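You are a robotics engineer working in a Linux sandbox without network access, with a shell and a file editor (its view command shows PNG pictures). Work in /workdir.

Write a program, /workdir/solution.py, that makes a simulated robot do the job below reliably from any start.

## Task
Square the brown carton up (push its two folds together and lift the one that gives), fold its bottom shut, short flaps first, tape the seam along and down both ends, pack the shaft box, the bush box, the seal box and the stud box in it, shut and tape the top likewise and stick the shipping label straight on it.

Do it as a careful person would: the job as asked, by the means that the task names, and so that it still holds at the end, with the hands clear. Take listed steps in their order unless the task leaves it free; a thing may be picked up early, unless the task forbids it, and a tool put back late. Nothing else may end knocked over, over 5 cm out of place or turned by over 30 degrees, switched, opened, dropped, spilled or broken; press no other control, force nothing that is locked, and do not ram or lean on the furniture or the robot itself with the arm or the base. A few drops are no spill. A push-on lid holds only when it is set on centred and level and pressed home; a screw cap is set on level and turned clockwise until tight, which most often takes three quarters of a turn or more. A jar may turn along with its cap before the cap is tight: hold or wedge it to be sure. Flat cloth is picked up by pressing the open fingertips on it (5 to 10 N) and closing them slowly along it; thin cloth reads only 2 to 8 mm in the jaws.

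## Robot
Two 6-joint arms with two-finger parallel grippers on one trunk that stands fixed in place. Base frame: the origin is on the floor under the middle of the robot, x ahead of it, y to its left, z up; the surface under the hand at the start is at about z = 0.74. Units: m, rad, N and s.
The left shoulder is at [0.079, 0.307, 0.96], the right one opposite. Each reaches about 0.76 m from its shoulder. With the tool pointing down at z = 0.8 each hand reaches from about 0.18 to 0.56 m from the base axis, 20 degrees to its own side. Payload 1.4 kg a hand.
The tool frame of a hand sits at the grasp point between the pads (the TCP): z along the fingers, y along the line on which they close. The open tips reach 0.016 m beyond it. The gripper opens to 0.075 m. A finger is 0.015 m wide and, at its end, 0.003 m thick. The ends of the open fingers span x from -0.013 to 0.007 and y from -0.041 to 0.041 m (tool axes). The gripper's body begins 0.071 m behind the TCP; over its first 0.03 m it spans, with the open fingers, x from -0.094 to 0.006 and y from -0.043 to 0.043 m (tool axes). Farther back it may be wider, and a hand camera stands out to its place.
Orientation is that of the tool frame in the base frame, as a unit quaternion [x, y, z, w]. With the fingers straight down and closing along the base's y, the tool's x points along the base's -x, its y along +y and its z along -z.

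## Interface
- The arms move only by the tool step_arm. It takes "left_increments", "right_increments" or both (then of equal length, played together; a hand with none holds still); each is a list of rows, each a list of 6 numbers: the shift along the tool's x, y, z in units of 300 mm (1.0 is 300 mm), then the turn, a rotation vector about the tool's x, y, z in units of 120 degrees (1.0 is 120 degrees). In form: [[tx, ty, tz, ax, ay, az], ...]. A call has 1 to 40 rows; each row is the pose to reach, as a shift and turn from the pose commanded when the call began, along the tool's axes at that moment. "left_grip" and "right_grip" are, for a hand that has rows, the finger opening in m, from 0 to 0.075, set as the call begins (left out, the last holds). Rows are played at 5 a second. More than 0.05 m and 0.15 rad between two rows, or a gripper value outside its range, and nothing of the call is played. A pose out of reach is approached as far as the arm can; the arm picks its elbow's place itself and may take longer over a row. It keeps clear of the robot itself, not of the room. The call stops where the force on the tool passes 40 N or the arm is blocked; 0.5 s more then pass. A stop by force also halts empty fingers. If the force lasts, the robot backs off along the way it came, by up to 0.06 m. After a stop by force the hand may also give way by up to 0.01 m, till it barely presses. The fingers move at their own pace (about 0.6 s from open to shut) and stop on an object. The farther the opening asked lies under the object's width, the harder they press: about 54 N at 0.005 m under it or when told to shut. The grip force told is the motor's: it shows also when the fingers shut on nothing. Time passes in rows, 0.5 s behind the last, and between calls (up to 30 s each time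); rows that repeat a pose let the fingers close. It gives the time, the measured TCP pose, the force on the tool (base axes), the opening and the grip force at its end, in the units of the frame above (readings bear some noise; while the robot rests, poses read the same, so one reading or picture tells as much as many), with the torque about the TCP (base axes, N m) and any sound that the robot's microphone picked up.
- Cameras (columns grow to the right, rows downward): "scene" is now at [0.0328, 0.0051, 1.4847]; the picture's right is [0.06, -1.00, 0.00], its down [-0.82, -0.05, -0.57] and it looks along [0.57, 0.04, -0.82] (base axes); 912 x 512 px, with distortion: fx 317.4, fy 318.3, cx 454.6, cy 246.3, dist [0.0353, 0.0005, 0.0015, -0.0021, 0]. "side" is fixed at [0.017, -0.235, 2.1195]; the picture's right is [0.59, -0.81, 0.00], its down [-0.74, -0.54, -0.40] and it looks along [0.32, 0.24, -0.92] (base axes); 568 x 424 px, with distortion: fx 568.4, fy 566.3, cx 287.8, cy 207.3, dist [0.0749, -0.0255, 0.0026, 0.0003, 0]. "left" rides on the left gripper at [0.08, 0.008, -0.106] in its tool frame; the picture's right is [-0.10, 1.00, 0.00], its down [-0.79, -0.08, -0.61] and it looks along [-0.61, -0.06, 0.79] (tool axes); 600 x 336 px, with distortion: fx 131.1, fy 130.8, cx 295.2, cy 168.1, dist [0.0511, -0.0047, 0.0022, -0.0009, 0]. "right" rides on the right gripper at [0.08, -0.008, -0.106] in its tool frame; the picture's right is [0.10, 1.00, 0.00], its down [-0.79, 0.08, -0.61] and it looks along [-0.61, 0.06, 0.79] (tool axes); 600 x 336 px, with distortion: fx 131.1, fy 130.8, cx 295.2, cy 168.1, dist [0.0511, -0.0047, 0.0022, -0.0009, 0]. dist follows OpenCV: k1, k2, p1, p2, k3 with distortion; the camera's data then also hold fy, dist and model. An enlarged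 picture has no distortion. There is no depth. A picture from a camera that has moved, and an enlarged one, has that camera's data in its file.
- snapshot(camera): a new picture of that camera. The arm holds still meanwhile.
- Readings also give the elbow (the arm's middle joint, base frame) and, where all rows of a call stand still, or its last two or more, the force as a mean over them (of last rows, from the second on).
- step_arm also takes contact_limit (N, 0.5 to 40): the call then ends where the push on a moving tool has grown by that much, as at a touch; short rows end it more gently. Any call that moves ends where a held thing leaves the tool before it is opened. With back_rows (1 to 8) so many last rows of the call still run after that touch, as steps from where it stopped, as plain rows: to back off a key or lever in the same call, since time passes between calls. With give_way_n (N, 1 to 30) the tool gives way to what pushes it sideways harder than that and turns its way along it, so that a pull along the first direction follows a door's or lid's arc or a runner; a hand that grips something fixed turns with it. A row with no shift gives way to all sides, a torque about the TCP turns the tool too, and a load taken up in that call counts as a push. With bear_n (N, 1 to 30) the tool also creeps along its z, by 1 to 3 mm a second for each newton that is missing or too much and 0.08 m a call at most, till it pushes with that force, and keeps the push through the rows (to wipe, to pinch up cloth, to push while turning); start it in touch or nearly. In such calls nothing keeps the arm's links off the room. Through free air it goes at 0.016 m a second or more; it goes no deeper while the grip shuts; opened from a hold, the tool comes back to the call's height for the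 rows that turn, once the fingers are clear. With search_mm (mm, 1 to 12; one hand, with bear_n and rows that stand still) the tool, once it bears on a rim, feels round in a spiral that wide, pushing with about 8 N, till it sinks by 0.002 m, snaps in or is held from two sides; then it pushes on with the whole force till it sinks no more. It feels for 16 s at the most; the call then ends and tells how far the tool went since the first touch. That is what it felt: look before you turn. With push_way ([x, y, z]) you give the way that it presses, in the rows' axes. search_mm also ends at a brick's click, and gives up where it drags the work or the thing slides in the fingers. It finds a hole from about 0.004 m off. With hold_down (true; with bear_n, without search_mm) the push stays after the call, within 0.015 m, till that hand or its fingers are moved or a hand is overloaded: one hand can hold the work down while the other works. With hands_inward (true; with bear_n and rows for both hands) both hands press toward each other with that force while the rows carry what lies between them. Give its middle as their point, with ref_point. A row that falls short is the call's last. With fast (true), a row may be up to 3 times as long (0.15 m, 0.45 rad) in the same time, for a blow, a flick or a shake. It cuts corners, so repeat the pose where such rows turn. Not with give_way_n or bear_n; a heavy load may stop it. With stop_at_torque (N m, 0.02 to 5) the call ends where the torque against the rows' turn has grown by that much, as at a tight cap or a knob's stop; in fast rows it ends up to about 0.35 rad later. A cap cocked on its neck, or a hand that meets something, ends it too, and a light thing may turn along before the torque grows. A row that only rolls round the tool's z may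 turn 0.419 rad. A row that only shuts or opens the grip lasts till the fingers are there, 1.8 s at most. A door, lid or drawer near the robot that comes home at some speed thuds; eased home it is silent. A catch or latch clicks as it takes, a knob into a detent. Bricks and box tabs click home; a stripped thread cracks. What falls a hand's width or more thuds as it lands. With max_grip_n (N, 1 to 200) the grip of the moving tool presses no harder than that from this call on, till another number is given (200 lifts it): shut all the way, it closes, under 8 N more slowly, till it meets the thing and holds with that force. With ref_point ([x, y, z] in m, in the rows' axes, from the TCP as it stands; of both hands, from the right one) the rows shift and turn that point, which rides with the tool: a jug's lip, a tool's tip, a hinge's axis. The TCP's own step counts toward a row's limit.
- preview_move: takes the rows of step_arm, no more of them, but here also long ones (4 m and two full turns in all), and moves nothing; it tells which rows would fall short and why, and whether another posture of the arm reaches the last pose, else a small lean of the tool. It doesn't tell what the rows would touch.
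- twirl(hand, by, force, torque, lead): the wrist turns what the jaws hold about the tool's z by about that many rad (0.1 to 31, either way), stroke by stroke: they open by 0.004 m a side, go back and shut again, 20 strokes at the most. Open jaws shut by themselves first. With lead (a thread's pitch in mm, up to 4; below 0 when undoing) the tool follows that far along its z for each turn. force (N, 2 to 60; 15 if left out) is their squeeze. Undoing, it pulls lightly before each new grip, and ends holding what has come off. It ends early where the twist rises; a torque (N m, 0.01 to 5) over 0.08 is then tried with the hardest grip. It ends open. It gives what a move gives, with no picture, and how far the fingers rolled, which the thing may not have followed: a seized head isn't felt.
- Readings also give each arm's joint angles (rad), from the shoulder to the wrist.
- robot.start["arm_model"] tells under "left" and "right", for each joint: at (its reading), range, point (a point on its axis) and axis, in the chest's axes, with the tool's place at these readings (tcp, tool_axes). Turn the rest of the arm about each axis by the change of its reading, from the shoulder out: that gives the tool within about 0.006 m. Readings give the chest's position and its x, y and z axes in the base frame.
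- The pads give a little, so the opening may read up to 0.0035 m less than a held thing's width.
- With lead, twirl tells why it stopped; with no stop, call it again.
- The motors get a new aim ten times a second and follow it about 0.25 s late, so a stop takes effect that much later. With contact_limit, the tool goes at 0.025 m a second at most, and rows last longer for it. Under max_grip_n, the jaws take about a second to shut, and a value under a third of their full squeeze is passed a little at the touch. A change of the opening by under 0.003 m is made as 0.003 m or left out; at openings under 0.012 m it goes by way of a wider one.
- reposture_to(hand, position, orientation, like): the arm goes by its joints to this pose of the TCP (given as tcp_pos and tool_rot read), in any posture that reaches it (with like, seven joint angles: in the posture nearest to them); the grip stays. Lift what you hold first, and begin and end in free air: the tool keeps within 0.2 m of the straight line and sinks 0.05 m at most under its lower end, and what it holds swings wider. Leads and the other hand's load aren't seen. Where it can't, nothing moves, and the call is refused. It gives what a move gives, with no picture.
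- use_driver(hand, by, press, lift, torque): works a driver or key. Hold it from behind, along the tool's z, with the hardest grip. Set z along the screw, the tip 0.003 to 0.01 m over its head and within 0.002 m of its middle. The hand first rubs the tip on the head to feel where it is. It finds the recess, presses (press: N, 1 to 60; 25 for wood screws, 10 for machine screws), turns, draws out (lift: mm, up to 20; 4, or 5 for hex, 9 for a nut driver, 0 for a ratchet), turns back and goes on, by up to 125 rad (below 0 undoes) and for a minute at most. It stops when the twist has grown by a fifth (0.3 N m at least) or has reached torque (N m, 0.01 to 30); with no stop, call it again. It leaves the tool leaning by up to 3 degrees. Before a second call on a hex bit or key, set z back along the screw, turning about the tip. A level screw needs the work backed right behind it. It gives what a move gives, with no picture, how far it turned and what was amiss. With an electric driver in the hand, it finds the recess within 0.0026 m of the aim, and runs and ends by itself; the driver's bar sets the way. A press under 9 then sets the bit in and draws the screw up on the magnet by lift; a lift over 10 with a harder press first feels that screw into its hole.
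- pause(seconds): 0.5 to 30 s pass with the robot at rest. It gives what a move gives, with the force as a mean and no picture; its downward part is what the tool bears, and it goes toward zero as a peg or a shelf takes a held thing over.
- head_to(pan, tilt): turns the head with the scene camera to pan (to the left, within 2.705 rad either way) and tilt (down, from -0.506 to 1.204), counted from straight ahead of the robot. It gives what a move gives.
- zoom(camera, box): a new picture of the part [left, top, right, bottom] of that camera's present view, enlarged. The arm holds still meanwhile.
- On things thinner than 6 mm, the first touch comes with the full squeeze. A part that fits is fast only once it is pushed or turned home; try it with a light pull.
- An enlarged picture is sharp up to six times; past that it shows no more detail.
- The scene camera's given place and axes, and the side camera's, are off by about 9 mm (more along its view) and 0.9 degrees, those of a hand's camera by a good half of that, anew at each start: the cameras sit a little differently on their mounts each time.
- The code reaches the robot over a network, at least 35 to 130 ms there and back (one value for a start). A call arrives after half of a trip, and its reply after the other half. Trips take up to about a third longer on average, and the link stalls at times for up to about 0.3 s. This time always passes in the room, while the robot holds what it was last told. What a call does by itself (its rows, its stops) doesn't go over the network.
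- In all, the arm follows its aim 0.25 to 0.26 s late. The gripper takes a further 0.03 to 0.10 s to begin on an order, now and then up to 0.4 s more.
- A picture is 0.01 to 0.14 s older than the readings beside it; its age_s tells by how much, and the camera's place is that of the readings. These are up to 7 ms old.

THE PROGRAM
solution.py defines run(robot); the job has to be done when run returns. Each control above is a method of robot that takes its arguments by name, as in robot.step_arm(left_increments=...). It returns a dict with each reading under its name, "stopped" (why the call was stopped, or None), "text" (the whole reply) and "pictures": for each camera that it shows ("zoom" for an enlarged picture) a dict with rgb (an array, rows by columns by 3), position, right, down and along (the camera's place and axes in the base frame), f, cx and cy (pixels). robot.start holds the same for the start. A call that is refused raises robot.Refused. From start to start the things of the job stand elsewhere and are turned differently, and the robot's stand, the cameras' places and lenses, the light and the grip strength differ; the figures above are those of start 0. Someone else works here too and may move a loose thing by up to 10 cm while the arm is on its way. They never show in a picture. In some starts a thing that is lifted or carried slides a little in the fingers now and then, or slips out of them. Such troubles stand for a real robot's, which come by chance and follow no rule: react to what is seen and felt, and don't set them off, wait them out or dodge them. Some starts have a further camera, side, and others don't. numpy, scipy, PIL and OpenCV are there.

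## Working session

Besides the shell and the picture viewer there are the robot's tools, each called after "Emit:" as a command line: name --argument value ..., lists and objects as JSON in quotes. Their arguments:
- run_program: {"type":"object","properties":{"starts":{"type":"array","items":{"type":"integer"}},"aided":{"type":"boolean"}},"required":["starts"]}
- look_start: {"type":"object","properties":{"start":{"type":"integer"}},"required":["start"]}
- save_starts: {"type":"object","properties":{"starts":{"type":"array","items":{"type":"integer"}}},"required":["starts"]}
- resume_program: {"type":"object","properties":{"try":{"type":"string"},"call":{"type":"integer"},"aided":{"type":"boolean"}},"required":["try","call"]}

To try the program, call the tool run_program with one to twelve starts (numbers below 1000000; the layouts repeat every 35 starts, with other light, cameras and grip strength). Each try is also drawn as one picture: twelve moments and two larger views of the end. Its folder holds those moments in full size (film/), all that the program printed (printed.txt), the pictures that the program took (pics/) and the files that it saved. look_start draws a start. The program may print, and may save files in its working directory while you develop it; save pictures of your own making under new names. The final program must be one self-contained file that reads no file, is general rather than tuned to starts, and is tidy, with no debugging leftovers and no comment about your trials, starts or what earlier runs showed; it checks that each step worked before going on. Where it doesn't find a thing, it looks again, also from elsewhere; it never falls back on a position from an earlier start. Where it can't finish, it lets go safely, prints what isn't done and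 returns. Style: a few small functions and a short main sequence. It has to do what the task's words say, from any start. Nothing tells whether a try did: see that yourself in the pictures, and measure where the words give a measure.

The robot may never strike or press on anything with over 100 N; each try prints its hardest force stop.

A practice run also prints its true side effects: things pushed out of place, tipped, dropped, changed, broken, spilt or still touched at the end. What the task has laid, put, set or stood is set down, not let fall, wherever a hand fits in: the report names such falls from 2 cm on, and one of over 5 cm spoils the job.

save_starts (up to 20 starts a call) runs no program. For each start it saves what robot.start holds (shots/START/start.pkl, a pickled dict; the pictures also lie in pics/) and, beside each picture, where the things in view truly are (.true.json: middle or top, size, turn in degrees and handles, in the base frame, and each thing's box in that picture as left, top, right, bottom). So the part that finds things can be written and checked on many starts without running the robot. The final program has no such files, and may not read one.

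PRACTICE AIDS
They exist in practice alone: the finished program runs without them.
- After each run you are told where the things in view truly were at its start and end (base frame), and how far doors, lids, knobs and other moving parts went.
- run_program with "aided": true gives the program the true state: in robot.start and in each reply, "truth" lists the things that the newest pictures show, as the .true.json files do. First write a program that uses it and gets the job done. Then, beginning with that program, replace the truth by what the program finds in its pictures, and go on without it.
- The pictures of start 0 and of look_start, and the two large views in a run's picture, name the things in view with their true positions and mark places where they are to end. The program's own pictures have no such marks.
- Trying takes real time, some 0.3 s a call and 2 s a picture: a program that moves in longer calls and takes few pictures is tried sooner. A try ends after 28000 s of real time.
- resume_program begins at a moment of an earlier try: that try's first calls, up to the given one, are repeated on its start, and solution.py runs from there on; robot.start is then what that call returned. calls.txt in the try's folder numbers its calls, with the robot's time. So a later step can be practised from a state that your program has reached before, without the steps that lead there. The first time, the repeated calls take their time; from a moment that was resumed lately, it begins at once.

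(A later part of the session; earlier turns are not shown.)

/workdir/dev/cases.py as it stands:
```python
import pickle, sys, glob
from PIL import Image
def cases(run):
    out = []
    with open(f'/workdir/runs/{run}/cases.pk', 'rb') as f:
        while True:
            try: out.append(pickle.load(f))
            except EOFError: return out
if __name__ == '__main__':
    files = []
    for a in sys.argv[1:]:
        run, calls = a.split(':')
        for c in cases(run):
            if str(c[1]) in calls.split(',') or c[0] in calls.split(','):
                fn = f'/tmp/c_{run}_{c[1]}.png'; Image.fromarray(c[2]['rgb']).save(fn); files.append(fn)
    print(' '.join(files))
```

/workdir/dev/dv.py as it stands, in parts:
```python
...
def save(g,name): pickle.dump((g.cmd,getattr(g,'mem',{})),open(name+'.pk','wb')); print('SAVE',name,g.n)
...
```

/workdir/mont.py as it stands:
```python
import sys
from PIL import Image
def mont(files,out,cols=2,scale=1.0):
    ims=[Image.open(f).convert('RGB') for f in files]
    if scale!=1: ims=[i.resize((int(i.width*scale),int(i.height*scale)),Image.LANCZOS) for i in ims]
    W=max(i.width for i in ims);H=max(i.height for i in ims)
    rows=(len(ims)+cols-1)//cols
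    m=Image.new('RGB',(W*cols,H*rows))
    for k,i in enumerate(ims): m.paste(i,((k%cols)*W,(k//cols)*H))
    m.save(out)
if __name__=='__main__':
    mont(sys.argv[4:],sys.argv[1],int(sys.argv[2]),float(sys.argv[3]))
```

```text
start 12: the program ran to its end; ended at 247 s after 130 calls; force stops 2, the hardest at 44 N; side effects: spares carton right is still touched; picture: runs/078_start12/film.png
truly, at the start (base frame, m): brown carton middle [0.311, 0.217, 0.742], turned -80.0 degrees; shaft box middle [0.474, 0.52, 0.765], turned -86.0 degrees; brown carton inside top [0.267, 0.209, 0.828], turned -80.0 degrees; bush box middle [0.369, 0.443, 0.757], turned 36.0 degrees; seal box middle [0.507, 0.32, 0.753], turned 73.0 degrees; stud box middle [0.241, 0.468, 0.754], turned -80.0 degrees; shipping label middle [0.262, -0.372, 0.815], turned -124.0 degrees; brown carton back bottom flap middle [0.249, 0.033, 0.752], turned to 0.0 degrees (shut 90.0, open 0.0); brown carton back wall middle [0.342, 0.05, 0.752], turned to 178.0 degrees (shut 90.0, open 0.0); brown carton back top flap middle [0.434, 0.067, 0.752], turned to 0.0 degrees (shut 90.0, open 0.0); brown carton front bottom flap middle [0.219, 0.2, 0.742], turned to 0.0 degrees (shut 90.0, open 0.0); brown carton left bottom flap middle [0.216, 0.235, 0.749], turned to 0.0 degrees (shut 90.0, open 0.0); brown carton left wall middle [0.305, 0.251, 0.749], turned to 2.0 degrees (shut 90.0, open 0.0); brown carton front top flap middle [0.404, 0.234, 0.742], turned to 0.0 degrees (shut 90.0, open 0.0); brown carton left top flap middle [0.393, 0.268, 0.749], turned to 0.0 degrees (shut 90.0, open 0.0); red tape gun middle [0.474, -0.167, 0.769], turned -9.0 degrees
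truly, at the end (base frame, m): brown carton middle [0.414, 0.191, 0.795], turned -84.0 degrees; shaft box middle [0.5, 0.514, 0.765], turned 152.0 degrees; brown carton inside top [0.366, 0.225, 0.873], turned -84.0 degrees; bush box middle [0.287, 0.563, 0.757], turned 4.0 degrees; seal box middle [0.383, 0.562, 0.753], turned 154.0 degrees; stud box middle [0.241, 0.468, 0.754], turned -80.0 degrees; shipping label middle [0.262, -0.372, 0.815], turned -124.0 degrees; brown carton right wall middle [0.431, 0.02, 0.906], turned to 14.9 degrees (shut 90.0, open 0.0); brown carton right bottom flap middle [0.342, 0.011, 0.906], turned to 0.0 degrees (shut 90.0, open 0.0); brown carton back wall middle [0.427, 0.066, 0.912], turned to 165.1 degrees (shut 90.0, open 0.0); brown carton back bottom flap middle [0.333, 0.057, 0.912], turned to 0.1 degrees (shut 90.0, open 0.0); brown carton left bottom flap middle [0.32, 0.227, 0.801], turned to -0.2 degrees (shut 90.0, open 0.0); brown carton left wall middle [0.41, 0.236, 0.801], turned to 14.9 degrees (shut 90.0, open 0.0); brown carton back top flap middle [0.52, 0.075, 0.912], turned to 0.0 degrees (shut 90.0, open 0.0); brown carton front bottom flap middle [0.321, 0.182, 0.796], turned to 1.0 degrees (shut 90.0, open 0.0); brown carton left top flap middle [0.499, 0.245, 0.801], turned to 0.1 degrees (shut 90.0, open 0.0)
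truly, parts that move: brown carton back bottom flap turns from 90 (shut) to 0 (open) degrees: 0 at the start, 0 to 0.1 on the way, 0.1 at the end; brown carton back wall turns from 90 (shut) to 0 (open) degrees: 178 at the start, 139.8 to 178 on the way, 165.1 at the end; brown carton back top flap turns from 90 (shut) to 0 (open) degrees: 0 at the start, 0 to 0 on the way, 0 at the end; brown carton front bottom flap turns from 90 (shut) to 0 (open) degrees: 0 at the start, 0 to 1.9 on the way, 1 at the end; brown carton left bottom flap turns from 90 (shut) to 0 (open) degrees: 0 at the start, -1.3 to 0 on the way, -0.2 at the end; brown carton left wall turns from 90 (shut) to 0 (open) degrees: 2 at the start, 2 to 40.2 on the way, 14.9 at the end; brown carton front top flap turns from 90 (shut) to 0 (open) degrees: 0 at the start, 0 to 0.7 on the way, 0.5 at the end; brown carton left top flap turns from 90 (shut) to 0 (open) degrees: 0 at the start, 0 to 0.1 on the way, 0.1 at the end

start 21: the program ran to its end; ended at 18 s after 21 calls; force stops 0; side effects: none; picture: runs/078_start21/film.png
truly, at the start (base frame, m): shaft box middle [0.704, 0.321, 0.765], turned -123.0 degrees; brown carton inside top [0.471, 0.165, 0.828], turned -82.0 degrees; bush box middle [0.666, 0.451, 0.757], turned -71.0 degrees; seal box middle [0.546, 0.38, 0.753], turned -107.0 degrees; stud box middle [0.427, 0.393, 0.754], turned 20.0 degrees; shipping label middle [0.56, -0.446, 0.815], turned -57.0 degrees; brown carton back bottom flap middle [0.445, -0.01, 0.752], turned to 0.0 degrees (shut 90.0, open 0.0); brown carton left bottom flap middle [0.421, 0.194, 0.749], turned to 0.0 degrees (shut 90.0, open 0.0); brown carton front bottom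 flap middle [0.422, 0.159, 0.742], turned to 0.0 degrees (shut 90.0, open 0.0); brown carton back wall middle [0.538, 0.003, 0.752], turned to 178.0 degrees (shut 90.0, open 0.0); brown carton left wall middle [0.51, 0.206, 0.749], turned to 2.0 degrees (shut 90.0, open 0.0); brown carton left top flap middle [0.599, 0.219, 0.749], turned to 0.0 degrees (shut 90.0, open 0.0); brown carton back top flap middle [0.631, 0.016, 0.752], turned to 0.0 degrees (shut 90.0, open 0.0); brown carton front top flap middle [0.608, 0.184, 0.742], turned to 0.0 degrees (shut 90.0, open 0.0)
truly, at the end (base frame, m): shaft box middle [0.704, 0.321, 0.765], turned -123.0 degrees; brown carton inside top [0.471, 0.165, 0.828], turned -82.0 degrees; bush box middle [0.666, 0.451, 0.757], turned -71.0 degrees; seal box middle [0.546, 0.38, 0.753], turned -107.0 degrees; stud box middle [0.427, 0.393, 0.754], turned 20.0 degrees; shipping label middle [0.56, -0.446, 0.815], turned -57.0 degrees
truly, parts that move: brown carton back bottom flap turns from 90 (shut) to 0 (open) degrees: 0 at the start, 0 to 0 on the way, 0 at the end; brown carton left bottom flap turns from 90 (shut) to 0 (open) degrees: 0 at the start, 0 to 0 on the way, 0 at the end; brown carton front bottom flap turns from 90 (shut) to 0 (open) degrees: 0 at the start, 0 to 0 on the way, 0 at the end; brown carton back wall turns from 90 (shut) to 0 (open) degrees: 178 at the start, 178 to 178 on the way, 178 at the end; brown carton left wall turns from 90 (shut) to 0 (open) degrees: 2 at the start, 2 to 2 on the way, 2 at the end; brown carton left top flap turns from 90 (shut) to 0 (open) degrees: 0 at the start, 0 to 0 on the way, 0 at the end; brown carton back top flap turns from 90 (shut) to 0 (open)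 degrees: 0 at the start, 0 to 0 on the way, 0 at the end; brown carton front top flap turns from 90 (shut) to 0 (open) degrees: 0 at the start, 0 to 0 on the way, 0 at the end

start 24: the program ran to its end; ended at 257 s after 166 calls; force stops 5, the hardest at 48 N; side effects: none; picture: runs/078_start24/film.png
truly, at the start (base frame, m): brown carton middle [0.36, 0.145, 0.742], turned -90.0 degrees; shaft box middle [0.559, 0.278, 0.765], turned 6.0 degrees; brown carton inside top [0.315, 0.145, 0.828], turned -90.0 degrees; bush box middle [0.427, 0.412, 0.757], turned -168.0 degrees; seal box middle [0.391, 0.337, 0.753], turned -13.0 degrees; stud box middle [0.198, 0.256, 0.754], turned 95.0 degrees; shipping label middle [0.315, -0.41, 0.815], turned -90.0 degrees; brown carton back bottom flap middle [0.266, -0.025, 0.752], turned to 0.0 degrees (shut 90.0, open 0.0); brown carton back wall middle [0.36, -0.025, 0.752], turned to 178.0 degrees (shut 90.0, open 0.0); brown carton front bottom flap middle [0.266, 0.145, 0.742], turned to 0.0 degrees (shut 90.0, open 0.0); brown carton left bottom flap middle [0.27, 0.18, 0.749], turned to 0.0 degrees (shut 90.0, open 0.0); brown carton back top flap middle [0.454, -0.025, 0.752], turned to 0.0 degrees (shut 90.0, open 0.0); brown carton left wall middle [0.36, 0.18, 0.749], turned to 2.0 degrees (shut 90.0, open 0.0); brown carton front top flap middle [0.454, 0.145, 0.742], turned to 0.0 degrees (shut 90.0, open 0.0); brown carton left top flap middle [0.45, 0.18, 0.749], turned to 0.0 degrees (shut 90.0, open 0.0); red tape gun middle [0.379, -0.251, 0.769], turned 2.0 degrees
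truly, at the end (base frame, m): brown carton middle [0.39, 0.134, 0.742], turned -77.0 degrees; shaft box middle [0.559, 0.278, 0.765], turned 6.0 degrees; brown carton inside top [0.346, 0.124, 0.828], turned -77.0 degrees; bush box middle [0.498, 0.451, 0.757], turned -180.0 degrees; seal box middle [0.277, 0.405, 0.753], turned 1.0 degrees; stud box middle [0.195, 0.303, 0.754], turned 89.0 degrees; shipping label middle [0.315, -0.41, 0.815], turned -90.0 degrees; brown carton left bottom flap middle [0.294, 0.148, 0.749], turned to 0.0 degrees (shut 90.0, open 0.0); brown carton front bottom flap middle [0.298, 0.113, 0.742], turned to 0.0 degrees (shut 90.0, open 0.0); brown carton left wall middle [0.382, 0.168, 0.749], turned to 2.0 degrees (shut 90.0, open 0.0); red tape gun middle [0.345, -0.576, 0.769], turned -177.0 degrees; brown carton left top flap middle [0.47, 0.188, 0.749], turned to 0.0 degrees (shut 90.0, open 0.0); brown carton front top flap middle [0.481, 0.154, 0.742], turned to 0.0 degrees (shut 90.0, open 0.0); label feeder middle [0.341, -0.41, 0.777], turned -90.0 degrees; brown carton back bottom flap middle [0.336, -0.053, 0.751], turned to 0.3 degrees (shut 90.0, open 0.0); brown carton back wall middle [0.428, -0.032, 0.752], turned to 178.0 degrees (shut 90.0, open 0.0)
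truly, parts that move: brown carton back bottom flap turns from 90 (shut) to 0 (open) degrees: 0 at the start, 0 to 0.4 on the way, 0.3 at the end; brown carton back wall turns from 90 (shut) to 0 (open) degrees: 178 at the start, 178 to 178 on the way, 178 at the end; brown carton front bottom flap turns from 90 (shut) to 0 (open) degrees: 0 at the start, 0 to 0 on the way, 0 at the end; brown carton left bottom flap turns from 90 (shut) to 0 (open) degrees: 0 at the start, 0 to 0 on the way, 0 at the end; brown carton back top flap turns from 90 (shut) to 0 (open) degrees: 0 at the start, 0 to 0 on the way, 0 at the end; brown carton left wall turns from 90 (shut) to 0 (open) degrees: 2 at the start, 2 to 2 on the way, 2 at the end; brown carton front top flap turns from 90 (shut) to 0 (open) degrees: 0 at the start, 0 to 0 on the way, 0 at the end; brown carton left top flap turns from 90 (shut) to 0 (open) degrees: 0 at the start, 0 to 0 on the way, 0 at the end

start 34: the program ran to its end; ended at 104 s after 69 calls; force stops 0; side effects: none; picture: runs/078_start34/film.png
truly, at the start (base frame, m): shaft box middle [0.573, 0.582, 0.765], turned 147.0 degrees; brown carton inside top [0.473, 0.244, 0.828], turned -88.0 degrees; bush box middle [0.428, 0.486, 0.757], turned -124.0 degrees; seal box middle [0.309, 0.415, 0.753], turned -13.0 degrees; stud box middle [0.33, 0.513, 0.754], turned 50.0 degrees; shipping label middle [0.47, -0.333, 0.815], turned -62.0 degrees; brown carton back bottom flap middle [0.428, 0.073, 0.752], turned to 0.0 degrees (shut 90.0, open 0.0); brown carton right bottom flap middle [0.433, 0.038, 0.745], turned to -0.0 degrees (shut 90.0, open 0.0); red tape gun middle [0.394, -0.146, 0.769], turned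 0.0 degrees; brown carton back wall middle [0.522, 0.075, 0.752], turned to 178.0 degrees (shut 90.0, open 0.0); brown carton front bottom flap middle [0.423, 0.243, 0.742], turned to 0.0 degrees (shut 90.0, open 0.0); brown carton left bottom flap middle [0.426, 0.278, 0.749], turned to 0.0 degrees (shut 90.0, open 0.0); brown carton back top flap middle [0.616, 0.078, 0.752], turned to 0.0 degrees (shut 90.0, open 0.0); brown carton left wall middle [0.516, 0.28, 0.749], turned to 2.0 degrees (shut 90.0, open 0.0); label feeder middle [0.493, -0.321, 0.777], turned -62.0 degrees
truly, at the end (base frame, m): brown carton middle [0.517, 0.245, 0.746], turned -88.0 degrees; shaft box middle [0.573, 0.582, 0.765], turned 147.0 degrees; brown carton inside top [0.473, 0.241, 0.833], turned -88.0 degrees; bush box middle [0.428, 0.486, 0.757], turned -124.0 degrees; seal box middle [0.309, 0.415, 0.753], turned -13.0 degrees; stud box middle [0.33, 0.513, 0.754], turned 50.0 degrees; shipping label middle [0.47, -0.333, 0.815], turned -62.0 degrees
truly, parts that move: brown carton back bottom flap turns from 90 (shut) to 0 (open) degrees: 0 at the start, 0 to 0.4 on the way, 0.3 at the end; brown carton right bottom flap turns from 90 (shut) to 0 (open) degrees: -0 at the start, -0 to 0.1 on the way, 0 at the end; brown carton back wall turns from 90 (shut) to 0 (open) degrees: 178 at the start, 178 to 178 on the way, 178 at the end; brown carton front bottom flap turns from 90 (shut) to 0 (open) degrees: 0 at the start, 0 to 0.1 on the way, 0.1 at the end; brown carton left bottom flap turns from 90 (shut) to 0 (open) degrees: 0 at the start, 0 to 0 on the way, 0 at the end; brown carton back top flap turns from 90 (shut) to 0 (open) degrees: 0 at the start, 0 to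 0 on the way, 0 at the end; brown carton left wall turns from 90 (shut) to 0 (open) degrees: 2 at the start, 2 to 2 on the way, 2 at the end; brown carton front top flap turns from 90 (shut) to 0 (open) degrees: 0 at the start, 0 to 0 on the way, -0 at the end

start 10: the program ran to its end; ended at 40 s after 42 calls; force stops 0; side effects: none; picture: runs/078_start10/film.png
truly, at the start (base frame, m): shaft box middle [0.731, 0.395, 0.765], turned 176.0 degrees; brown carton inside top [0.465, 0.145, 0.828], turned -90.0 degrees; bush box middle [0.737, 0.312, 0.757], turned 103.0 degrees; seal box middle [0.561, 0.39, 0.753], turned 114.0 degrees; stud box middle [0.436, 0.453, 0.754], turned 9.0 degrees; shipping label middle [0.465, -0.41, 0.815], turned -90.0 degrees; brown carton back bottom flap middle [0.416, -0.025, 0.752], turned to 0.0 degrees (shut 90.0, open 0.0); brown carton front bottom flap middle [0.416, 0.145, 0.742], turned to 0.0 degrees (shut 90.0, open 0.0); brown carton back wall middle [0.51, -0.025, 0.752], turned to 178.0 degrees (shut 90.0, open 0.0); brown carton left bottom flap middle [0.42, 0.18, 0.749], turned to 0.0 degrees (shut 90.0, open 0.0); brown carton left wall middle [0.51, 0.18, 0.749], turned to 2.0 degrees (shut 90.0, open 0.0); brown carton back top flap middle [0.604, -0.025, 0.752], turned to 0.0 degrees (shut 90.0, open 0.0); red tape gun middle [0.529, -0.251, 0.769], turned 2.0 degrees; brown carton front top flap middle [0.604, 0.145, 0.742], turned to 0.0 degrees (shut 90.0, open 0.0); brown carton left top flap middle [0.6, 0.18, 0.749], turned to 0.0 degrees (shut 90.0, open 0.0)
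truly, at the end (base frame, m): brown carton middle [0.51, 0.145, 0.742], turned -90.0 degrees; shaft box middle [0.731, 0.395, 0.765], turned 176.0 degrees; brown carton inside top [0.465, 0.145, 0.828], turned -90.0 degrees; bush box middle [0.737, 0.312, 0.757], turned 103.0 degrees; seal box middle [0.561, 0.39, 0.753], turned 114.0 degrees; stud box middle [0.436, 0.453, 0.754], turned 9.0 degrees; shipping label middle [0.465, -0.41, 0.815], turned -90.0 degrees; brown carton back bottom flap middle [0.416, -0.025, 0.752], turned to 0.0 degrees (shut 90.0, open 0.0); brown carton right bottom flap middle [0.42, -0.06, 0.745], turned to -0.0 degrees (shut 90.0, open 0.0); brown carton back wall middle [0.51, -0.025, 0.752], turned to 178.0 degrees (shut 90.0, open 0.0); brown carton front bottom flap middle [0.416, 0.145, 0.742], turned to 0.0 degrees (shut 90.0, open 0.0); brown carton back top flap middle [0.604, -0.025, 0.752], turned to 0.0 degrees (shut 90.0, open 0.0); red tape gun middle [0.517, -0.226, 0.769], turned -9.0 degrees; brown carton left bottom flap middle [0.42, 0.18, 0.749], turned to 0.0 degrees (shut 90.0, open 0.0); brown carton left wall middle [0.51, 0.18, 0.749], turned to 2.0 degrees (shut 90.0, open 0.0); brown carton front top flap middle [0.604, 0.145, 0.742], turned to 0.0 degrees (shut 90.0, open 0.0)
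truly, parts that move: brown carton back bottom flap turns from 90 (shut) to 0 (open) degrees: 0 at the start, 0 to 0 on the way, 0 at the end; brown carton front bottom flap turns from 90 (shut) to 0 (open) degrees: 0 at the start, 0 to 0 on the way, 0 at the end; brown carton back wall turns from 90 (shut) to 0 (open) degrees: 178 at the start, 178 to 178 on the way, 178 at the end; brown carton left bottom flap turns from 90 (shut) to 0 (open) degrees: 0 at the start, 0 to 0 on the way, 0 at the end; brown carton left wall turns from 90 (shut) to 0 (open) degrees: 2 at the start, 2 to 2 on the way, 2 at the end; brown carton back top flap turns from 90 (shut) to 0 (open) degrees: 0 at the start, 0 to 0 on the way, 0 at the end; brown carton front top flap turns from 90 (shut) to 0 (open) degrees: 0 at the start, 0 to 0 on the way, 0 at the end; brown carton left top flap turns from 90 (shut) to 0 (open) degrees: 0 at the start, 0 to 0 on the way, 0 at the end

start 26: the program ran to its end; ended at 570 s after 367 calls; force stops 0; side effects: none; picture: runs/078_start26/film.png
truly, at the start (base frame, m): shaft box middle [0.72, 0.479, 0.765], turned -133.0 degrees; brown carton inside top [0.49, 0.142, 0.828], turned -94.0 degrees; bush box middle [0.503, 0.427, 0.757], turned 168.0 degrees; seal box middle [0.584, 0.345, 0.753], turned -91.0 degrees; stud box middle [0.428, 0.355, 0.754], turned 12.0 degrees; shipping label middle [0.576, -0.399, 0.815], turned -98.0 degrees; brown carton back bottom flap middle [0.428, -0.024, 0.752], turned to 0.0 degrees (shut 90.0, open 0.0); brown carton left bottom flap middle [0.447, 0.181, 0.749], turned to 0.0 degrees (shut 90.0, open 0.0); brown carton front bottom flap middle [0.441, 0.146, 0.742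], turned to 0.0 degrees (shut 90.0, open 0.0); brown carton back wall middle [0.522, -0.03, 0.752], turned to 178.0 degrees (shut 90.0, open 0.0); brown carton left wall middle [0.537, 0.174, 0.749], turned to 2.0 degrees (shut 90.0, open 0.0); brown carton back top flap middle [0.615, -0.037, 0.752], turned to 0.0 degrees (shut 90.0, open 0.0); red tape gun middle [0.545, -0.218, 0.769], turned 2.0 degrees; brown carton left top flap middle [0.627, 0.167, 0.749], turned to 0.0 degrees (shut 90.0, open 0.0); brown carton front top flap middle [0.628, 0.132, 0.742], turned to 0.0 degrees (shut 90.0, open 0.0)
truly, at the end (base frame, m): brown carton middle [0.396, 0.033, 0.876], turned -71.0 degrees; shaft box middle [0.622, 0.524, 0.765], turned -150.0 degrees; brown carton inside top [0.478, 0.061, 0.921], turned -71.0 degrees; bush box middle [0.496, 0.548, 0.757], turned 1.0 degrees; seal box middle [0.574, 0.382, 0.753], turned -90.0 degrees; stud box middle [0.325, 0.374, 0.754], turned -89.0 degrees; shipping label middle [0.576, -0.399, 0.815], turned -98.0 degrees; brown carton right bottom flap middle [0.506, -0.016, 0.918], turned to 97.6 degrees (shut 90.0, open 0.0); brown carton left bottom flap middle [0.453, 0.132, 0.919], turned to 95.1 degrees (shut 90.0, open 0.0); brown carton front bottom flap middle [0.437, 0.047, 0.927], turned to 90.4 degrees (shut 90.0, open 0.0); brown carton back bottom flap middle [0.522, 0.069, 0.927], turned to 90.4 degrees (shut 90.0, open 0.0); brown carton right wall middle [0.518, -0.057, 0.876], turned to 87.7 degrees (shut 90.0, open 0.0); brown carton left wall middle [0.44, 0.174, 0.876], turned to 87.7 degrees (shut 90.0, open 0.0); brown carton back wall middle [0.563, 0.083, 0.876], turned to 92.3 degrees (shut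 90.0, open 0.0); brown carton right top flap middle [0.518, -0.057, 0.787], turned to 0.0 degrees (shut 90.0, open 0.0); brown carton left top flap middle [0.441, 0.173, 0.787], turned to 1.2 degrees (shut 90.0, open 0.0)
truly, parts that move: brown carton back bottom flap turns from 90 (shut) to 0 (open) degrees: 0 at the start, -0.5 to 90.5 on the way, 90.4 at the end; brown carton left bottom flap turns from 90 (shut) to 0 (open) degrees: 0 at the start, 0 to 155.9 on the way, 95.1 at the end; brown carton front bottom flap turns from 90 (shut) to 0 (open) degrees: 0 at the start, 0 to 90.4 on the way, 90.4 at the end; brown carton back wall turns from 90 (shut) to 0 (open) degrees: 178 at the start, 49.1 to 178 on the way, 92.3 at the end; brown carton left wall turns from 90 (shut) to 0 (open) degrees: 2 at the start, 2 to 130.9 on the way, 87.7 at the end; brown carton back top flap turns from 90 (shut) to 0 (open) degrees: 0 at the start, -0.9 to 1.4 on the way, -0.8 at the end; brown carton left top flap turns from 90 (shut) to 0 (open) degrees: 0 at the start, 0 to 1.9 on the way, 1.2 at the end; brown carton front top flap turns from 90 (shut) to 0 (open) degrees: 0 at the start, -1.7 to 2.1 on the way, -0.9 at the end

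start 1: the program ran to its end; ended at 550 s after 341 calls; force stops 0; side effects: none; picture: runs/078_start1/film.png
truly, at the start (base frame, m): shaft box middle [0.628, 0.256, 0.765], turned 17.0 degrees; brown carton inside top [0.418, 0.046, 0.828], turned -92.0 degrees; bush box middle [0.725, 0.146, 0.757], turned -41.0 degrees; seal box middle [0.431, 0.351, 0.753], turned 72.0 degrees; stud box middle [0.412, 0.238, 0.754], turned 120.0 degrees; shipping label middle [0.54, -0.516, 0.815], turned -76.0 degrees; brown carton back bottom flap middle [0.363, -0.122, 0.752], turned to 0.0 degrees (shut 90.0, open 0.0); brown carton back wall middle [0.457, -0.125, 0.752], turned to 178.0 degrees (shut 90.0, open 0.0); brown carton left bottom flap middle [0.374, 0.083, 0.749], turned to 0.0 degrees (shut 90.0, open 0.0); brown carton front bottom flap middle [0.369, 0.048, 0.742], turned to 0.0 degrees (shut 90.0, open 0.0); brown carton left wall middle [0.464, 0.08, 0.749], turned to 2.0 degrees (shut 90.0, open 0.0); brown carton back top flap middle [0.55, -0.128, 0.752], turned to 0.0 degrees (shut 90.0, open 0.0); brown carton left top flap middle [0.553, 0.077, 0.749], turned to 0.0 degrees (shut 90.0, open 0.0); brown carton front top flap middle [0.556, 0.042, 0.742], turned to 0.0 degrees (shut 90.0, open 0.0); red tape gun middle [0.53, -0.33, 0.769], turned 7.0 degrees
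truly, at the end (base frame, m): brown carton middle [0.371, -0.017, 0.876], turned -79.0 degrees; shaft box middle [0.629, 0.259, 0.765], turned 20.0 degrees; brown carton inside top [0.456, 0.0, 0.921], turned -79.0 degrees; bush box middle [0.649, 0.348, 0.757], turned 0.0 degrees; seal box middle [0.429, 0.397, 0.753], turned -1.0 degrees; stud box middle [0.349, 0.347, 0.754], turned 90.0 degrees; shipping label middle [0.54, -0.516, 0.815], turned -76.0 degrees; brown carton right bottom flap middle [0.473, -0.079, 0.921], turned to 92.3 degrees (shut 90.0, open 0.0); brown carton left bottom flap middle [0.44, 0.075, 0.919], turned to 95.6 degrees (shut 90.0, open 0.0); brown carton front bottom flap middle [0.413, -0.008, 0.927], turned to 90.4 degrees (shut 90.0, open 0.0); brown carton back bottom flap middle [0.5, 0.004, 0.927], turned to 90.3 degrees (shut 90.0, open 0.0); brown carton left wall middle [0.433, 0.117, 0.876], turned to 88.5 degrees (shut 90.0, open 0.0); brown carton right wall middle [0.48, -0.122, 0.876], turned to 88.5 degrees (shut 90.0, open 0.0); brown carton back wall middle [0.542, 0.013, 0.876], turned to 91.5 degrees (shut 90.0, open 0.0); brown carton left top flap middle [0.433, 0.117, 0.787], turned to 0.1 degrees (shut 90.0, open 0.0); brown carton right top flap middle [0.48, -0.122, 0.787], turned to 0.0 degrees (shut 90.0, open 0.0)
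truly, parts that move: brown carton back bottom flap turns from 90 (shut) to 0 (open) degrees: 0 at the start, -2.1 to 90.3 on the way, 90.3 at the end; brown carton back wall turns from 90 (shut) to 0 (open) degrees: 178 at the start, 45 to 178 on the way, 91.5 at the end; brown carton left bottom flap turns from 90 (shut) to 0 (open) degrees: 0 at the start, 0 to 157 on the way, 95.6 at the end; brown carton front bottom flap turns from 90 (shut) to 0 (open) degrees: 0 at the start, -1.7 to 90.5 on the way, 90.4 at the end; brown carton left wall turns from 90 (shut) to 0 (open) degrees: 2 at the start, 2 to 135 on the way, 88.5 at the end; brown carton back top flap turns from 90 (shut) to 0 (open) degrees: 0 at the start, -1 to 2.8 on the way, 1.8 at the end; brown carton left top flap turns from 90 (shut) to 0 (open) degrees: 0 at the start, 0 to 0.1 on the way, 0.1 at the end; brown carton front top flap turns from 90 (shut) to 0 (open) degrees: 0 at the start, -0.2 to 4.4 on the way, -0.1 at the end

start 14: the program ran to its end; ended at 577 s after 389 calls; force stops 0; side effects: none; picture: runs/078_start14/film.png
truly, at the start (base frame, m): shaft box middle [0.576, 0.382, 0.765], turned -171.0 degrees; brown carton inside top [0.401, 0.21, 0.828], turned -117.0 degrees; bush box middle [0.375, 0.497, 0.757], turned 113.0 degrees; seal box middle [0.524, 0.498, 0.753], turned -69.0 degrees; stud box middle [0.381, 0.392, 0.754], turned -59.0 degrees; shipping label middle [0.299, -0.366, 0.815], turned -81.0 degrees; brown carton back bottom flap middle [0.279, 0.082, 0.752], turned to 0.0 degrees (shut 90.0, open 0.0); brown carton back wall middle [0.363, 0.039, 0.752], turned to 178.0 degrees (shut 90.0, open 0.0); brown carton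 back top flap middle [0.446, -0.004, 0.752], turned to 0.0 degrees (shut 90.0, open 0.0); brown carton left bottom flap middle [0.377, 0.262, 0.749], turned to 0.0 degrees (shut 90.0, open 0.0); brown carton front bottom flap middle [0.357, 0.233, 0.742], turned to 0.0 degrees (shut 90.0, open 0.0); red tape gun middle [0.444, -0.16, 0.769], turned -6.0 degrees; brown carton left wall middle [0.457, 0.221, 0.749], turned to 2.0 degrees (shut 90.0, open 0.0); brown carton front top flap middle [0.524, 0.147, 0.742], turned to 0.0 degrees (shut 90.0, open 0.0); brown carton left top flap middle [0.537, 0.18, 0.749], turned to 0.0 degrees (shut 90.0, open 0.0); label feeder middle [0.325, -0.362, 0.777], turned -81.0 degrees
truly, at the end (base frame, m): brown carton middle [0.398, 0.011, 0.876], turned -76.0 degrees; shaft box middle [0.599, 0.452, 0.765], turned -152.0 degrees; brown carton inside top [0.482, 0.032, 0.921], turned -76.0 degrees; bush box middle [0.375, 0.497, 0.757], turned 113.0 degrees; seal box middle [0.524, 0.498, 0.753], turned -69.0 degrees; stud box middle [0.422, 0.425, 0.754], turned 29.0 degrees; shipping label middle [0.299, -0.366, 0.815], turned -81.0 degrees; brown carton left bottom flap middle [0.462, 0.105, 0.921], turned to 93.6 degrees (shut 90.0, open 0.0); brown carton right bottom flap middle [0.503, -0.048, 0.915], turned to 100.8 degrees (shut 90.0, open 0.0); brown carton front bottom flap middle [0.44, 0.021, 0.927], turned to 90.3 degrees (shut 90.0, open 0.0); brown carton back bottom flap middle [0.526, 0.036, 0.927], turned to 90.1 degrees (shut 90.0, open 0.0); brown carton left wall middle [0.454, 0.147, 0.876], turned to 87.8 degrees (shut 90.0, open 0.0); brown carton right wall middle [0.512, -0.089, 0.876], turned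 to 87.8 degrees (shut 90.0, open 0.0); brown carton back wall middle [0.568, 0.047, 0.876], turned to 92.1 degrees (shut 90.0, open 0.0); brown carton left top flap middle [0.454, 0.146, 0.787], turned to 1.2 degrees (shut 90.0, open 0.0); brown carton right top flap middle [0.512, -0.089, 0.787], turned to 0.0 degrees (shut 90.0, open 0.0)
truly, parts that move: brown carton back bottom flap turns from 90 (shut) to 0 (open) degrees: 0 at the start, -1.7 to 90.6 on the way, 90.1 at the end; brown carton back wall turns from 90 (shut) to 0 (open) degrees: 178 at the start, 45 to 178 on the way, 92.1 at the end; brown carton back top flap turns from 90 (shut) to 0 (open) degrees: 0 at the start, -1.1 to 15.3 on the way, 1.4 at the end; brown carton left bottom flap turns from 90 (shut) to 0 (open) degrees: 0 at the start, 0 to 153.9 on the way, 93.6 at the end; brown carton front bottom flap turns from 90 (shut) to 0 (open) degrees: 0 at the start, -1.3 to 90.4 on the way, 90.3 at the end; brown carton left wall turns from 90 (shut) to 0 (open) degrees: 2 at the start, 2 to 135 on the way, 87.8 at the end; brown carton front top flap turns from 90 (shut) to 0 (open) degrees: 0 at the start, -7.9 to 2.7 on the way, 0.3 at the end; brown carton left top flap turns from 90 (shut) to 0 (open) degrees: 0 at the start, 0 to 1.7 on the way, 1.2 at the end

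start 19: the program ran to its end; ended at 473 s after 303 calls; force stops 0; side effects: none; picture: runs/078_start19/film.png
truly, at the start (base frame, m): brown carton middle [0.409, 0.086, 0.742], turned -83.0 degrees; shaft box middle [0.605, 0.214, 0.765], turned 2.0 degrees; brown carton inside top [0.364, 0.08, 0.828], turned -83.0 degrees; bush box middle [0.577, 0.379, 0.757], turned -39.0 degrees; seal box middle [0.347, 0.277, 0.753], turned -97.0 degrees; stud box middle [0.424, 0.415, 0.754], turned -112.0 degrees; shipping label middle [0.495, -0.45, 0.815], turned -90.0 degrees; brown carton back bottom flap middle [0.336, -0.095, 0.752], turned to 0.0 degrees (shut 90.0, open 0.0); brown carton front bottom flap middle [0.315, 0.074, 0.742], turned to 0.0 degrees (shut 90.0, open 0.0); brown carton back wall middle [0.43, -0.083, 0.752], turned to 178.0 degrees (shut 90.0, open 0.0); brown carton left bottom flap middle [0.315, 0.109, 0.749], turned to 0.0 degrees (shut 90.0, open 0.0); brown carton left wall middle [0.404, 0.12, 0.749], turned to 2.0 degrees (shut 90.0, open 0.0); brown carton back top flap middle [0.523, -0.071, 0.752], turned to 0.0 degrees (shut 90.0, open 0.0); red tape gun middle [0.41, -0.273, 0.769], turned -10.0 degrees; brown carton front top flap middle [0.502, 0.097, 0.742], turned to 0.0 degrees (shut 90.0, open 0.0); brown carton left top flap middle [0.493, 0.132, 0.749], turned to 0.0 degrees (shut 90.0, open 0.0)
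truly, at the end (base frame, m): brown carton middle [0.366, -0.016, 0.876], turned -79.0 degrees; shaft box middle [0.605, 0.214, 0.765], turned 2.0 degrees; brown carton inside top [0.451, 0.001, 0.921], turned -79.0 degrees; bush box middle [0.577, 0.379, 0.757], turned -39.0 degrees; seal box middle [0.301, 0.274, 0.753], turned -89.0 degrees; stud box middle [0.424, 0.415, 0.754], turned -112.0 degrees; shipping label middle [0.495, -0.45, 0.815], turned -90.0 degrees; brown carton left bottom flap middle [0.435, 0.075, 0.917], turned to 98.5 degrees (shut 90.0, open 0.0); brown carton right bottom flap middle [0.468, -0.079, 0.919], turned to 95.6 degrees (shut 90.0, open 0.0); brown carton front bottom flap middle [0.408, -0.008, 0.927], turned to 90.4 degrees (shut 90.0, open 0.0); brown carton back bottom flap middle [0.495, 0.003, 0.927], turned to 90.4 degrees (shut 90.0, open 0.0); brown carton left wall middle [0.428, 0.117, 0.876], turned to 87.8 degrees (shut 90.0, open 0.0); brown carton right wall middle [0.475, -0.122, 0.876], turned to 87.8 degrees (shut 90.0, open 0.0); brown carton back wall middle [0.537, 0.011, 0.876], turned to 92.2 degrees (shut 90.0, open 0.0); brown carton left top flap middle [0.428, 0.117, 0.787], turned to 0.0 degrees (shut 90.0, open 0.0); brown carton right top flap middle [0.475, -0.122, 0.787], turned to 0.0 degrees (shut 90.0, open 0.0)
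truly, parts that move: brown carton back bottom flap turns from 90 (shut) to 0 (open) degrees: 0 at the start, -1.1 to 90.4 on the way, 90.4 at the end; brown carton front bottom flap turns from 90 (shut) to 0 (open) degrees: 0 at the start, 0 to 90.5 on the way, 90.4 at the end; brown carton back wall turns from 90 (shut) to 0 (open) degrees: 178 at the start, 45.2 to 178 on the way, 92.2 at the end; brown carton left bottom flap turns from 90 (shut) to 0 (open) degrees: 0 at the start, 0 to 161.8 on the way, 98.5 at the end; brown carton left wall turns from 90 (shut) to 0 (open) degrees: 2 at the start, 2 to 134.8 on the way, 87.8 at the end; brown carton back top flap turns from 90 (shut) to 0 (open) degrees: 0 at the start, -0.9 to 1.6 on the way, -0.6 at the end; brown carton front top flap turns from 90 (shut) to 0 (open) degrees: 0 at the start, -0.6 to 4.6 on the way, -0.6 at the end; brown carton left top flap turns from 90 (shut) to 0 (open) degrees: 0 at the start, 0 to 0 on the way, 0 at the end
```

```bash
cd /workdir; cat > dev/st.sh <<'E'
#!/bin/bash
for d in /workdir/runs/$1_start*; do echo "${d##*_}: $(grep '^==' $d/o.txt | tail -1 | cut -c4-80) | $(grep -E 'Trouble:|Error|Refused' $d/o.txt | tail -1 | cut -c1-100) | stops $(grep -c STOP $d/o.txt)"; done
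E
chmod +x dev/st.sh; dev/st.sh 078
```

```text
start1: 8 turning it upright: call 305 t 485 cpu 19 real 2489 | <run_path>.Trouble: the carton could not be slid into place | stops 0
start10: 1 readying the tape gun: call 26 t 18 cpu 1 real 106 | <run_path>.Trouble: a place is out of reach | stops 1
start12: 3 squaring the carton: call 95 t 152 cpu 11 real 778 | <run_path>.Trouble: the carton is not square | stops 6
start14: 8 turning it upright: call 352 t 512 cpu 19 real 2703 | <run_path>.Trouble: the carton could not be slid into place | stops 28
start19: 8 turning it upright: call 267 t 411 cpu 16 real 2011 | <run_path>.Trouble: the carton could not be slid into place | stops 0
start21: 0 looking over the table: call 0 t 0 cpu 0 real 0 | KeyError: 'red tape gun' | stops 0
start24: 2 clearing the table: call 60 t 83 cpu 3 real 442 | <run_path>.Trouble: the boxes could not be moved out of the way | stops 19
start26: 8 turning it upright: call 331 t 507 cpu 22 real 2401 | <run_path>.Trouble: the carton could not be slid into place | stops 0
start34: 1 readying the tape gun: call 26 t 17 cpu 1 real 115 | <run_path>.Trouble: the tape gun could not be taken | stops 0
start4: 8 turning it upright: call 431 t 592 cpu 21 real 3120 | <run_path>.Trouble: the carton could not be slid into place | stops 36
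start7: 8 turning it upright: call 324 t 486 cpu 22 real 2353 | <run_path>.Trouble: the carton could not be slid into place | stops 1
start8: 8 turning it upright: call 289 t 481 cpu 19 real 2363 | <run_path>.Trouble: the carton could not be slid into place | stops 0
```

```bash
cd /workdir; python3 mont.py v/a.png 3 0.62 $(python3 dev/cases.py 078_start19:taped 078_start7:taped 078_start8:taped 078_start1:taped 078_start26:taped 078_start4:taped 078_start14:taped) $(python3 - <<'E'
exec(open('/workdir/dev/cases.py').read().split("if __name__")[0])
for s in (19,8):
    c=cases(f'078_start{s}')[-1]; Image.fromarray(c[2]['rgb']).save(f'/tmp/l{s}.png'); print(f'/tmp/l{s}.png')
E
); sed -n '/== 7/,$p' runs/078_start19/o.txt | cut -c1-170 | head -60
```

```text
== 7 taping the bottom: call 185 t 321 cpu 14 real 1550
gun [0.365, -0.592, 0.769] 178.0 0
carton bottom ajar [ 0.422 -0.033] 0.876 51.1 bbf=53 bw=92 fbf=52 ftf=2 lbf=98 lw=88 rbf=96
hold 0.003788552084874611 [  1.558  -1.17  -13.009] bbf=90 bw=92 fbf=90 ftf=2 lbf=98 lw=88 rbf=96
carton bottom shut [ 0.424 -0.03 ] 0.876 50.1 bbf=90 bw=92 fbf=90 ftf=2 lbf=98 lw=88 rbf=96
roll (-0.16, 0.03, -3) (0, 0) true [-2, -148, 41] read [3, -163, 34] box [0, 0] est [   3. -163.   34.] pull [-0.3  0.  -0.1] 
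roll (-0.163, -0.064, -3) (0, 0) true [-8, -152, -51] read [-2, -165, -58] box [1, 0] est [  -2. -161.  -62.] pull [ 1.  -0.2 -0.9] 
roll (-0.1365, -0.064, -3) (7, 0) true [-12, -138, -57] read [-3, -139, -64] box [1, 0] est [  -3. -136.  -68.] pull [ 1.4  0.1 -0.7] 
roll (-0.1365, np.float64(-0.06857125183408486), -3) (7, 0) true [-11, -137, -57] read [-2, -140, -65] box [1, 0] est [  -1. -137.  -70.] pull [ 1.6  0.  -0.7] 
roll (-0.1365, -0.035, -3) (7, 0) true [-10, -138, -33] read [-3, -139, -39] box [0, 0] est [  -3. -136.  -43.] pull [0.9 0.2 0.5] rip
roll (-0.1365, -0.005, -3) (7, 0) true [-10, -66, 10] read [-3, -84, 2] box [0, 2] est [ -2. -81.  -2.] pull [ 2.1 -0.  -0.4] riprip
roll (-0.1365, 0.028, -3) (0, 0) true [1, -126, 41] read [6, -140, 34] box [0, 2] est [   7. -137.   30.] pull [ 0.3 -0.1  0.3] riprip
roll (-0.1365, 0.028, -3) (0, 0) true [-1, -127, 39] read [3, -141, 33] box [0, 2] est [   3. -138.   29.] pull [-0.7 -0.1  0.7] riprip
roll (-0.109, 0.028, -3) (0, 0) true [-5, -105, 43] read [1, -116, 36] box [0, 2] est [   2. -112.   31.] pull [-0.8  0.   0.6] riprip
roll (-0.109, 0.028, -3) (0, 0) true [-7, -103, 41] read [-1, -114, 34] box [0, 2] est [   1. -111.   29.] pull [-0.8  0.1  0.5] riprip
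roll (-0.109, 0.0125, -3) (0, -7) true [-21, -86, 11] read [-15, -99, 1] box [0, 2] est [-14. -96.  -4.] pull [ 4.1 -0.4 -2.8] riprip
roll (-0.109, 0.0125, -3) (0, -7) true [1, -107, 10] read [7, -119, 1] box [0, 2] est [   4. -110.   11.] pull [ 2.5 -0.5  0.9] riprip
roll (-0.08, 0.0125, -6) (0, -7) true [2, -92, 10] read [9, -103, 2] box [0, 2] est [  3. -91.  11.] pull [1.2 0.2 1. ] ripriprip
roll (-0.05, 0.0125, -10) (0, -7) true [1, -52, 10] read [7, -65, 2] box [0, 2] est [  1. -53.  10.] pull [0.6 0.4 0.5] ripripriprip
roll (-0.02, 0.0125, -15) (0, -7) true [0, -18, 10] read [6, -31, 2] box [0, 2] est [  1. -19.  11.] pull [0.4 0.4 0.1] ripripriprip
hold -0.0008855220853192206 [ -1.052   0.196 -13.02 ] bbf=90 bw=92 fbf=90 lbf=98 lw=88 rbf=96
carton bottom shut [ 0.422 -0.03 ] 0.876 50.2 bbf=90 bw=92 fbf=90 lbf=98 lw=88 rbf=96
roll (0.02, 0.0125, -28) (0, -7) true [1, 21, 11] read [8, 8, 6] box [0, 0] est [ 2. 21. 13.] pull [-0.4  0.5  0.5] ripripriprip
roll (0.05, 0.0125, -40) (0, -7) true [0, 49, 11] read [8, 35, 9] box [0, 0] est [ 0. 49. 15.] pull [-0.8  0.8  0.2] priprip, rip
roll (0.08, 0.0125, -48) (0, -7) true [-1, 74, 11] read [9, 61, 11] box [1, 1] est [-1. 76. 17.] pull [-1.5  1.5  0.4] prip, riprip
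roll (0.09, 0.0125, -48) (0, -7) true [-1, 88, 11] read [9, 74, 11] box [1, 1] est [-0. 89. 17.] pull [-1.7  1.6  0.1] p, ripriprip
roll (0.09, 0.0125, -48) (0, -7) true [-1, 88, 11] read [8, 76, 11] box [1, 1] est [ 1. 89. 13.] pull [-2.1  1.9  0.2] p, ripriprip
roll (0.113, 0.0125, -48) (0, -7) true [-4, 112, 11] read [7, 99, 12] box [1, 1] est [ -3. 112.  13.] pull [-1.2  1.5 -0.5] ripripriprip
roll (0.152, 0.018, -48) (0, 0) true [-3, 161, 5] read [7, 147, 9] box [1, 1] est [ -2. 160.  10.] pull [-0.2  0.5 -0.2] ripripriprip
roll (0.152, 0.018, -48) (0, 0) true [-2, 160, 10] read [10, 143, 13] box [1, 1] est [  0. 156.  15.] pull [-0.1  0.2  0. ] ripripriprip
roll (0.152, 0.018, -48) (0, 0) true [-3, 157, 12] read [8, 142, 16] box [1, 1] est [ -1. 155.  17.] pull [ 0.5 -0.3 -0.2] ripripriprip
roll (0.15, -0.013, -48) (0, 0) true [0, 151, -13] read [11, 136, -10] box [1, 1] est [  2. 149.  -9.] pull [ 0.5 -0.3 -0.6] ripripriprip
roll (0.15, -0.013, -48) (0, 0) true [2, 154, -18] read [10, 137, -14] box [1, 1] est [  1. 150. -12.] pull [ 0.4 -0.2 -0.6] ripripriprip
roll (0.1365, -0.013, -48) (-7, 0) true [-8, 127, -18] read [1, 105, -13] box [10, -8] est [ -9. 118. -12.] pull [ 4.1 -1.8 -2.6] ripripriprip
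roll (0.1365, np.float64(-0.006963190650624784), -48) (-7, 0) true [4, 128, -23] read [15, 106, -18] box [10, -8] est [  3. 135. -12.] pull [ 1.7  1.2 -0.9] ripripriprip
roll (0.1365, -0.04, -48) (-7, 0) true [7, 128, -44] read [16, 105, -40] box [10, -8] est [  4. 134. -34.] pull [ 1.3  0.2 -1.2] ripripriprip
roll (0.1365, -0.04, -48) (-7, 0) true [6, 128, -47] read [15, 105, -43] box [10, -8] est [  3. 133. -37.] pull [ 0.7  0.3 -1.2] ripripriprip
roll (0.1365, -0.064, -48) (-7, 0) true [4, 128, -74] read [13, 105, -68] box [10, -8] est [  1. 134. -62.] pull [ 0.7  0.  -1.3] ipripripsnap
roll (0.1365, -0.064, -20) (-5, 0) true [22, 138, -41] read [30, 115, -46] box [10, -8] est [ 19. 143. -40.] pull [ 0.4  0.1 -2.9] ipripripsnap
roll (0.165, -0.055, -25) (0, 0) true [2, 154, -58] read [10, 136, -60] box [10, -8] est [ -1. 165. -54.] pull [ 0.9 -0.2 -0.7] ipripripsnap
roll (0.17, 0.04, -35) (0, 0) true [-4, 153, 22] read [6, 137, 23] box [10, -8] est [ -6. 165.  29.] pull [0.1 0.4 0.7] ipripripsnap
taped 14 1 bbf=90 bw=92 fbf=90 lbf=98 lw=88 rbf=96 None
carton bottom shut [ 0.434 -0.027] 0.876 55.4 bbf=90 bw=92 fbf=90 lbf=98 lw=88 rbf=96
== 8 turning it upright: call 267 t 411 cpu 16 real 2011
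carton bottom shut [ 0.434 -0.027] 0.876 55.4 bbf=90 bw=92 fbf=90 lbf=98 lw=88 rbf=96
carton bottom shut [ 0.45  -0.004] 0.876 14.2 bbf=90 bw=92 fbf=90 lbf=98 lw=88 rbf=96 rw=88
carton bottom shut [ 0.451 -0.002] 0.876 10.4 bbf=90 bw=92 fbf=90 lbf=98 lw=88 rbf=96 rw=88
carton bottom shut [ 0.452 -0.002] 0.876 10.2 bbf=90 bw=92 fbf=90 lbf=98 lw=88 rbf=96 rw=88
Traceback (most recent call last):
  File "solution.py", line 1720, in run
    try: step(rig)
         ~~~~^^^^^
  File "solution.py", line 1402, in upend
    slide_shut(rig, 'bottom', goal, lambda C, tries: turn_plan(rig, 2, C, goal)[0] > 0.002 - 0.002 * tries)
    ~~~~~~~~~~^^^^^^^^^^^^^^^^^^^^^^^^^^^^^^^^^^^^^^^^^^^^^^^^^^^^^^^^^^^^^^^^^^^^^^^^^^^^^^^^^^^^^^^^^^^^^
  File "solution.py", line 1395, in slide_shut
    raise Trouble('the carton could not be slid into place')
<run_path>.Trouble: the carton could not be slid into place
```

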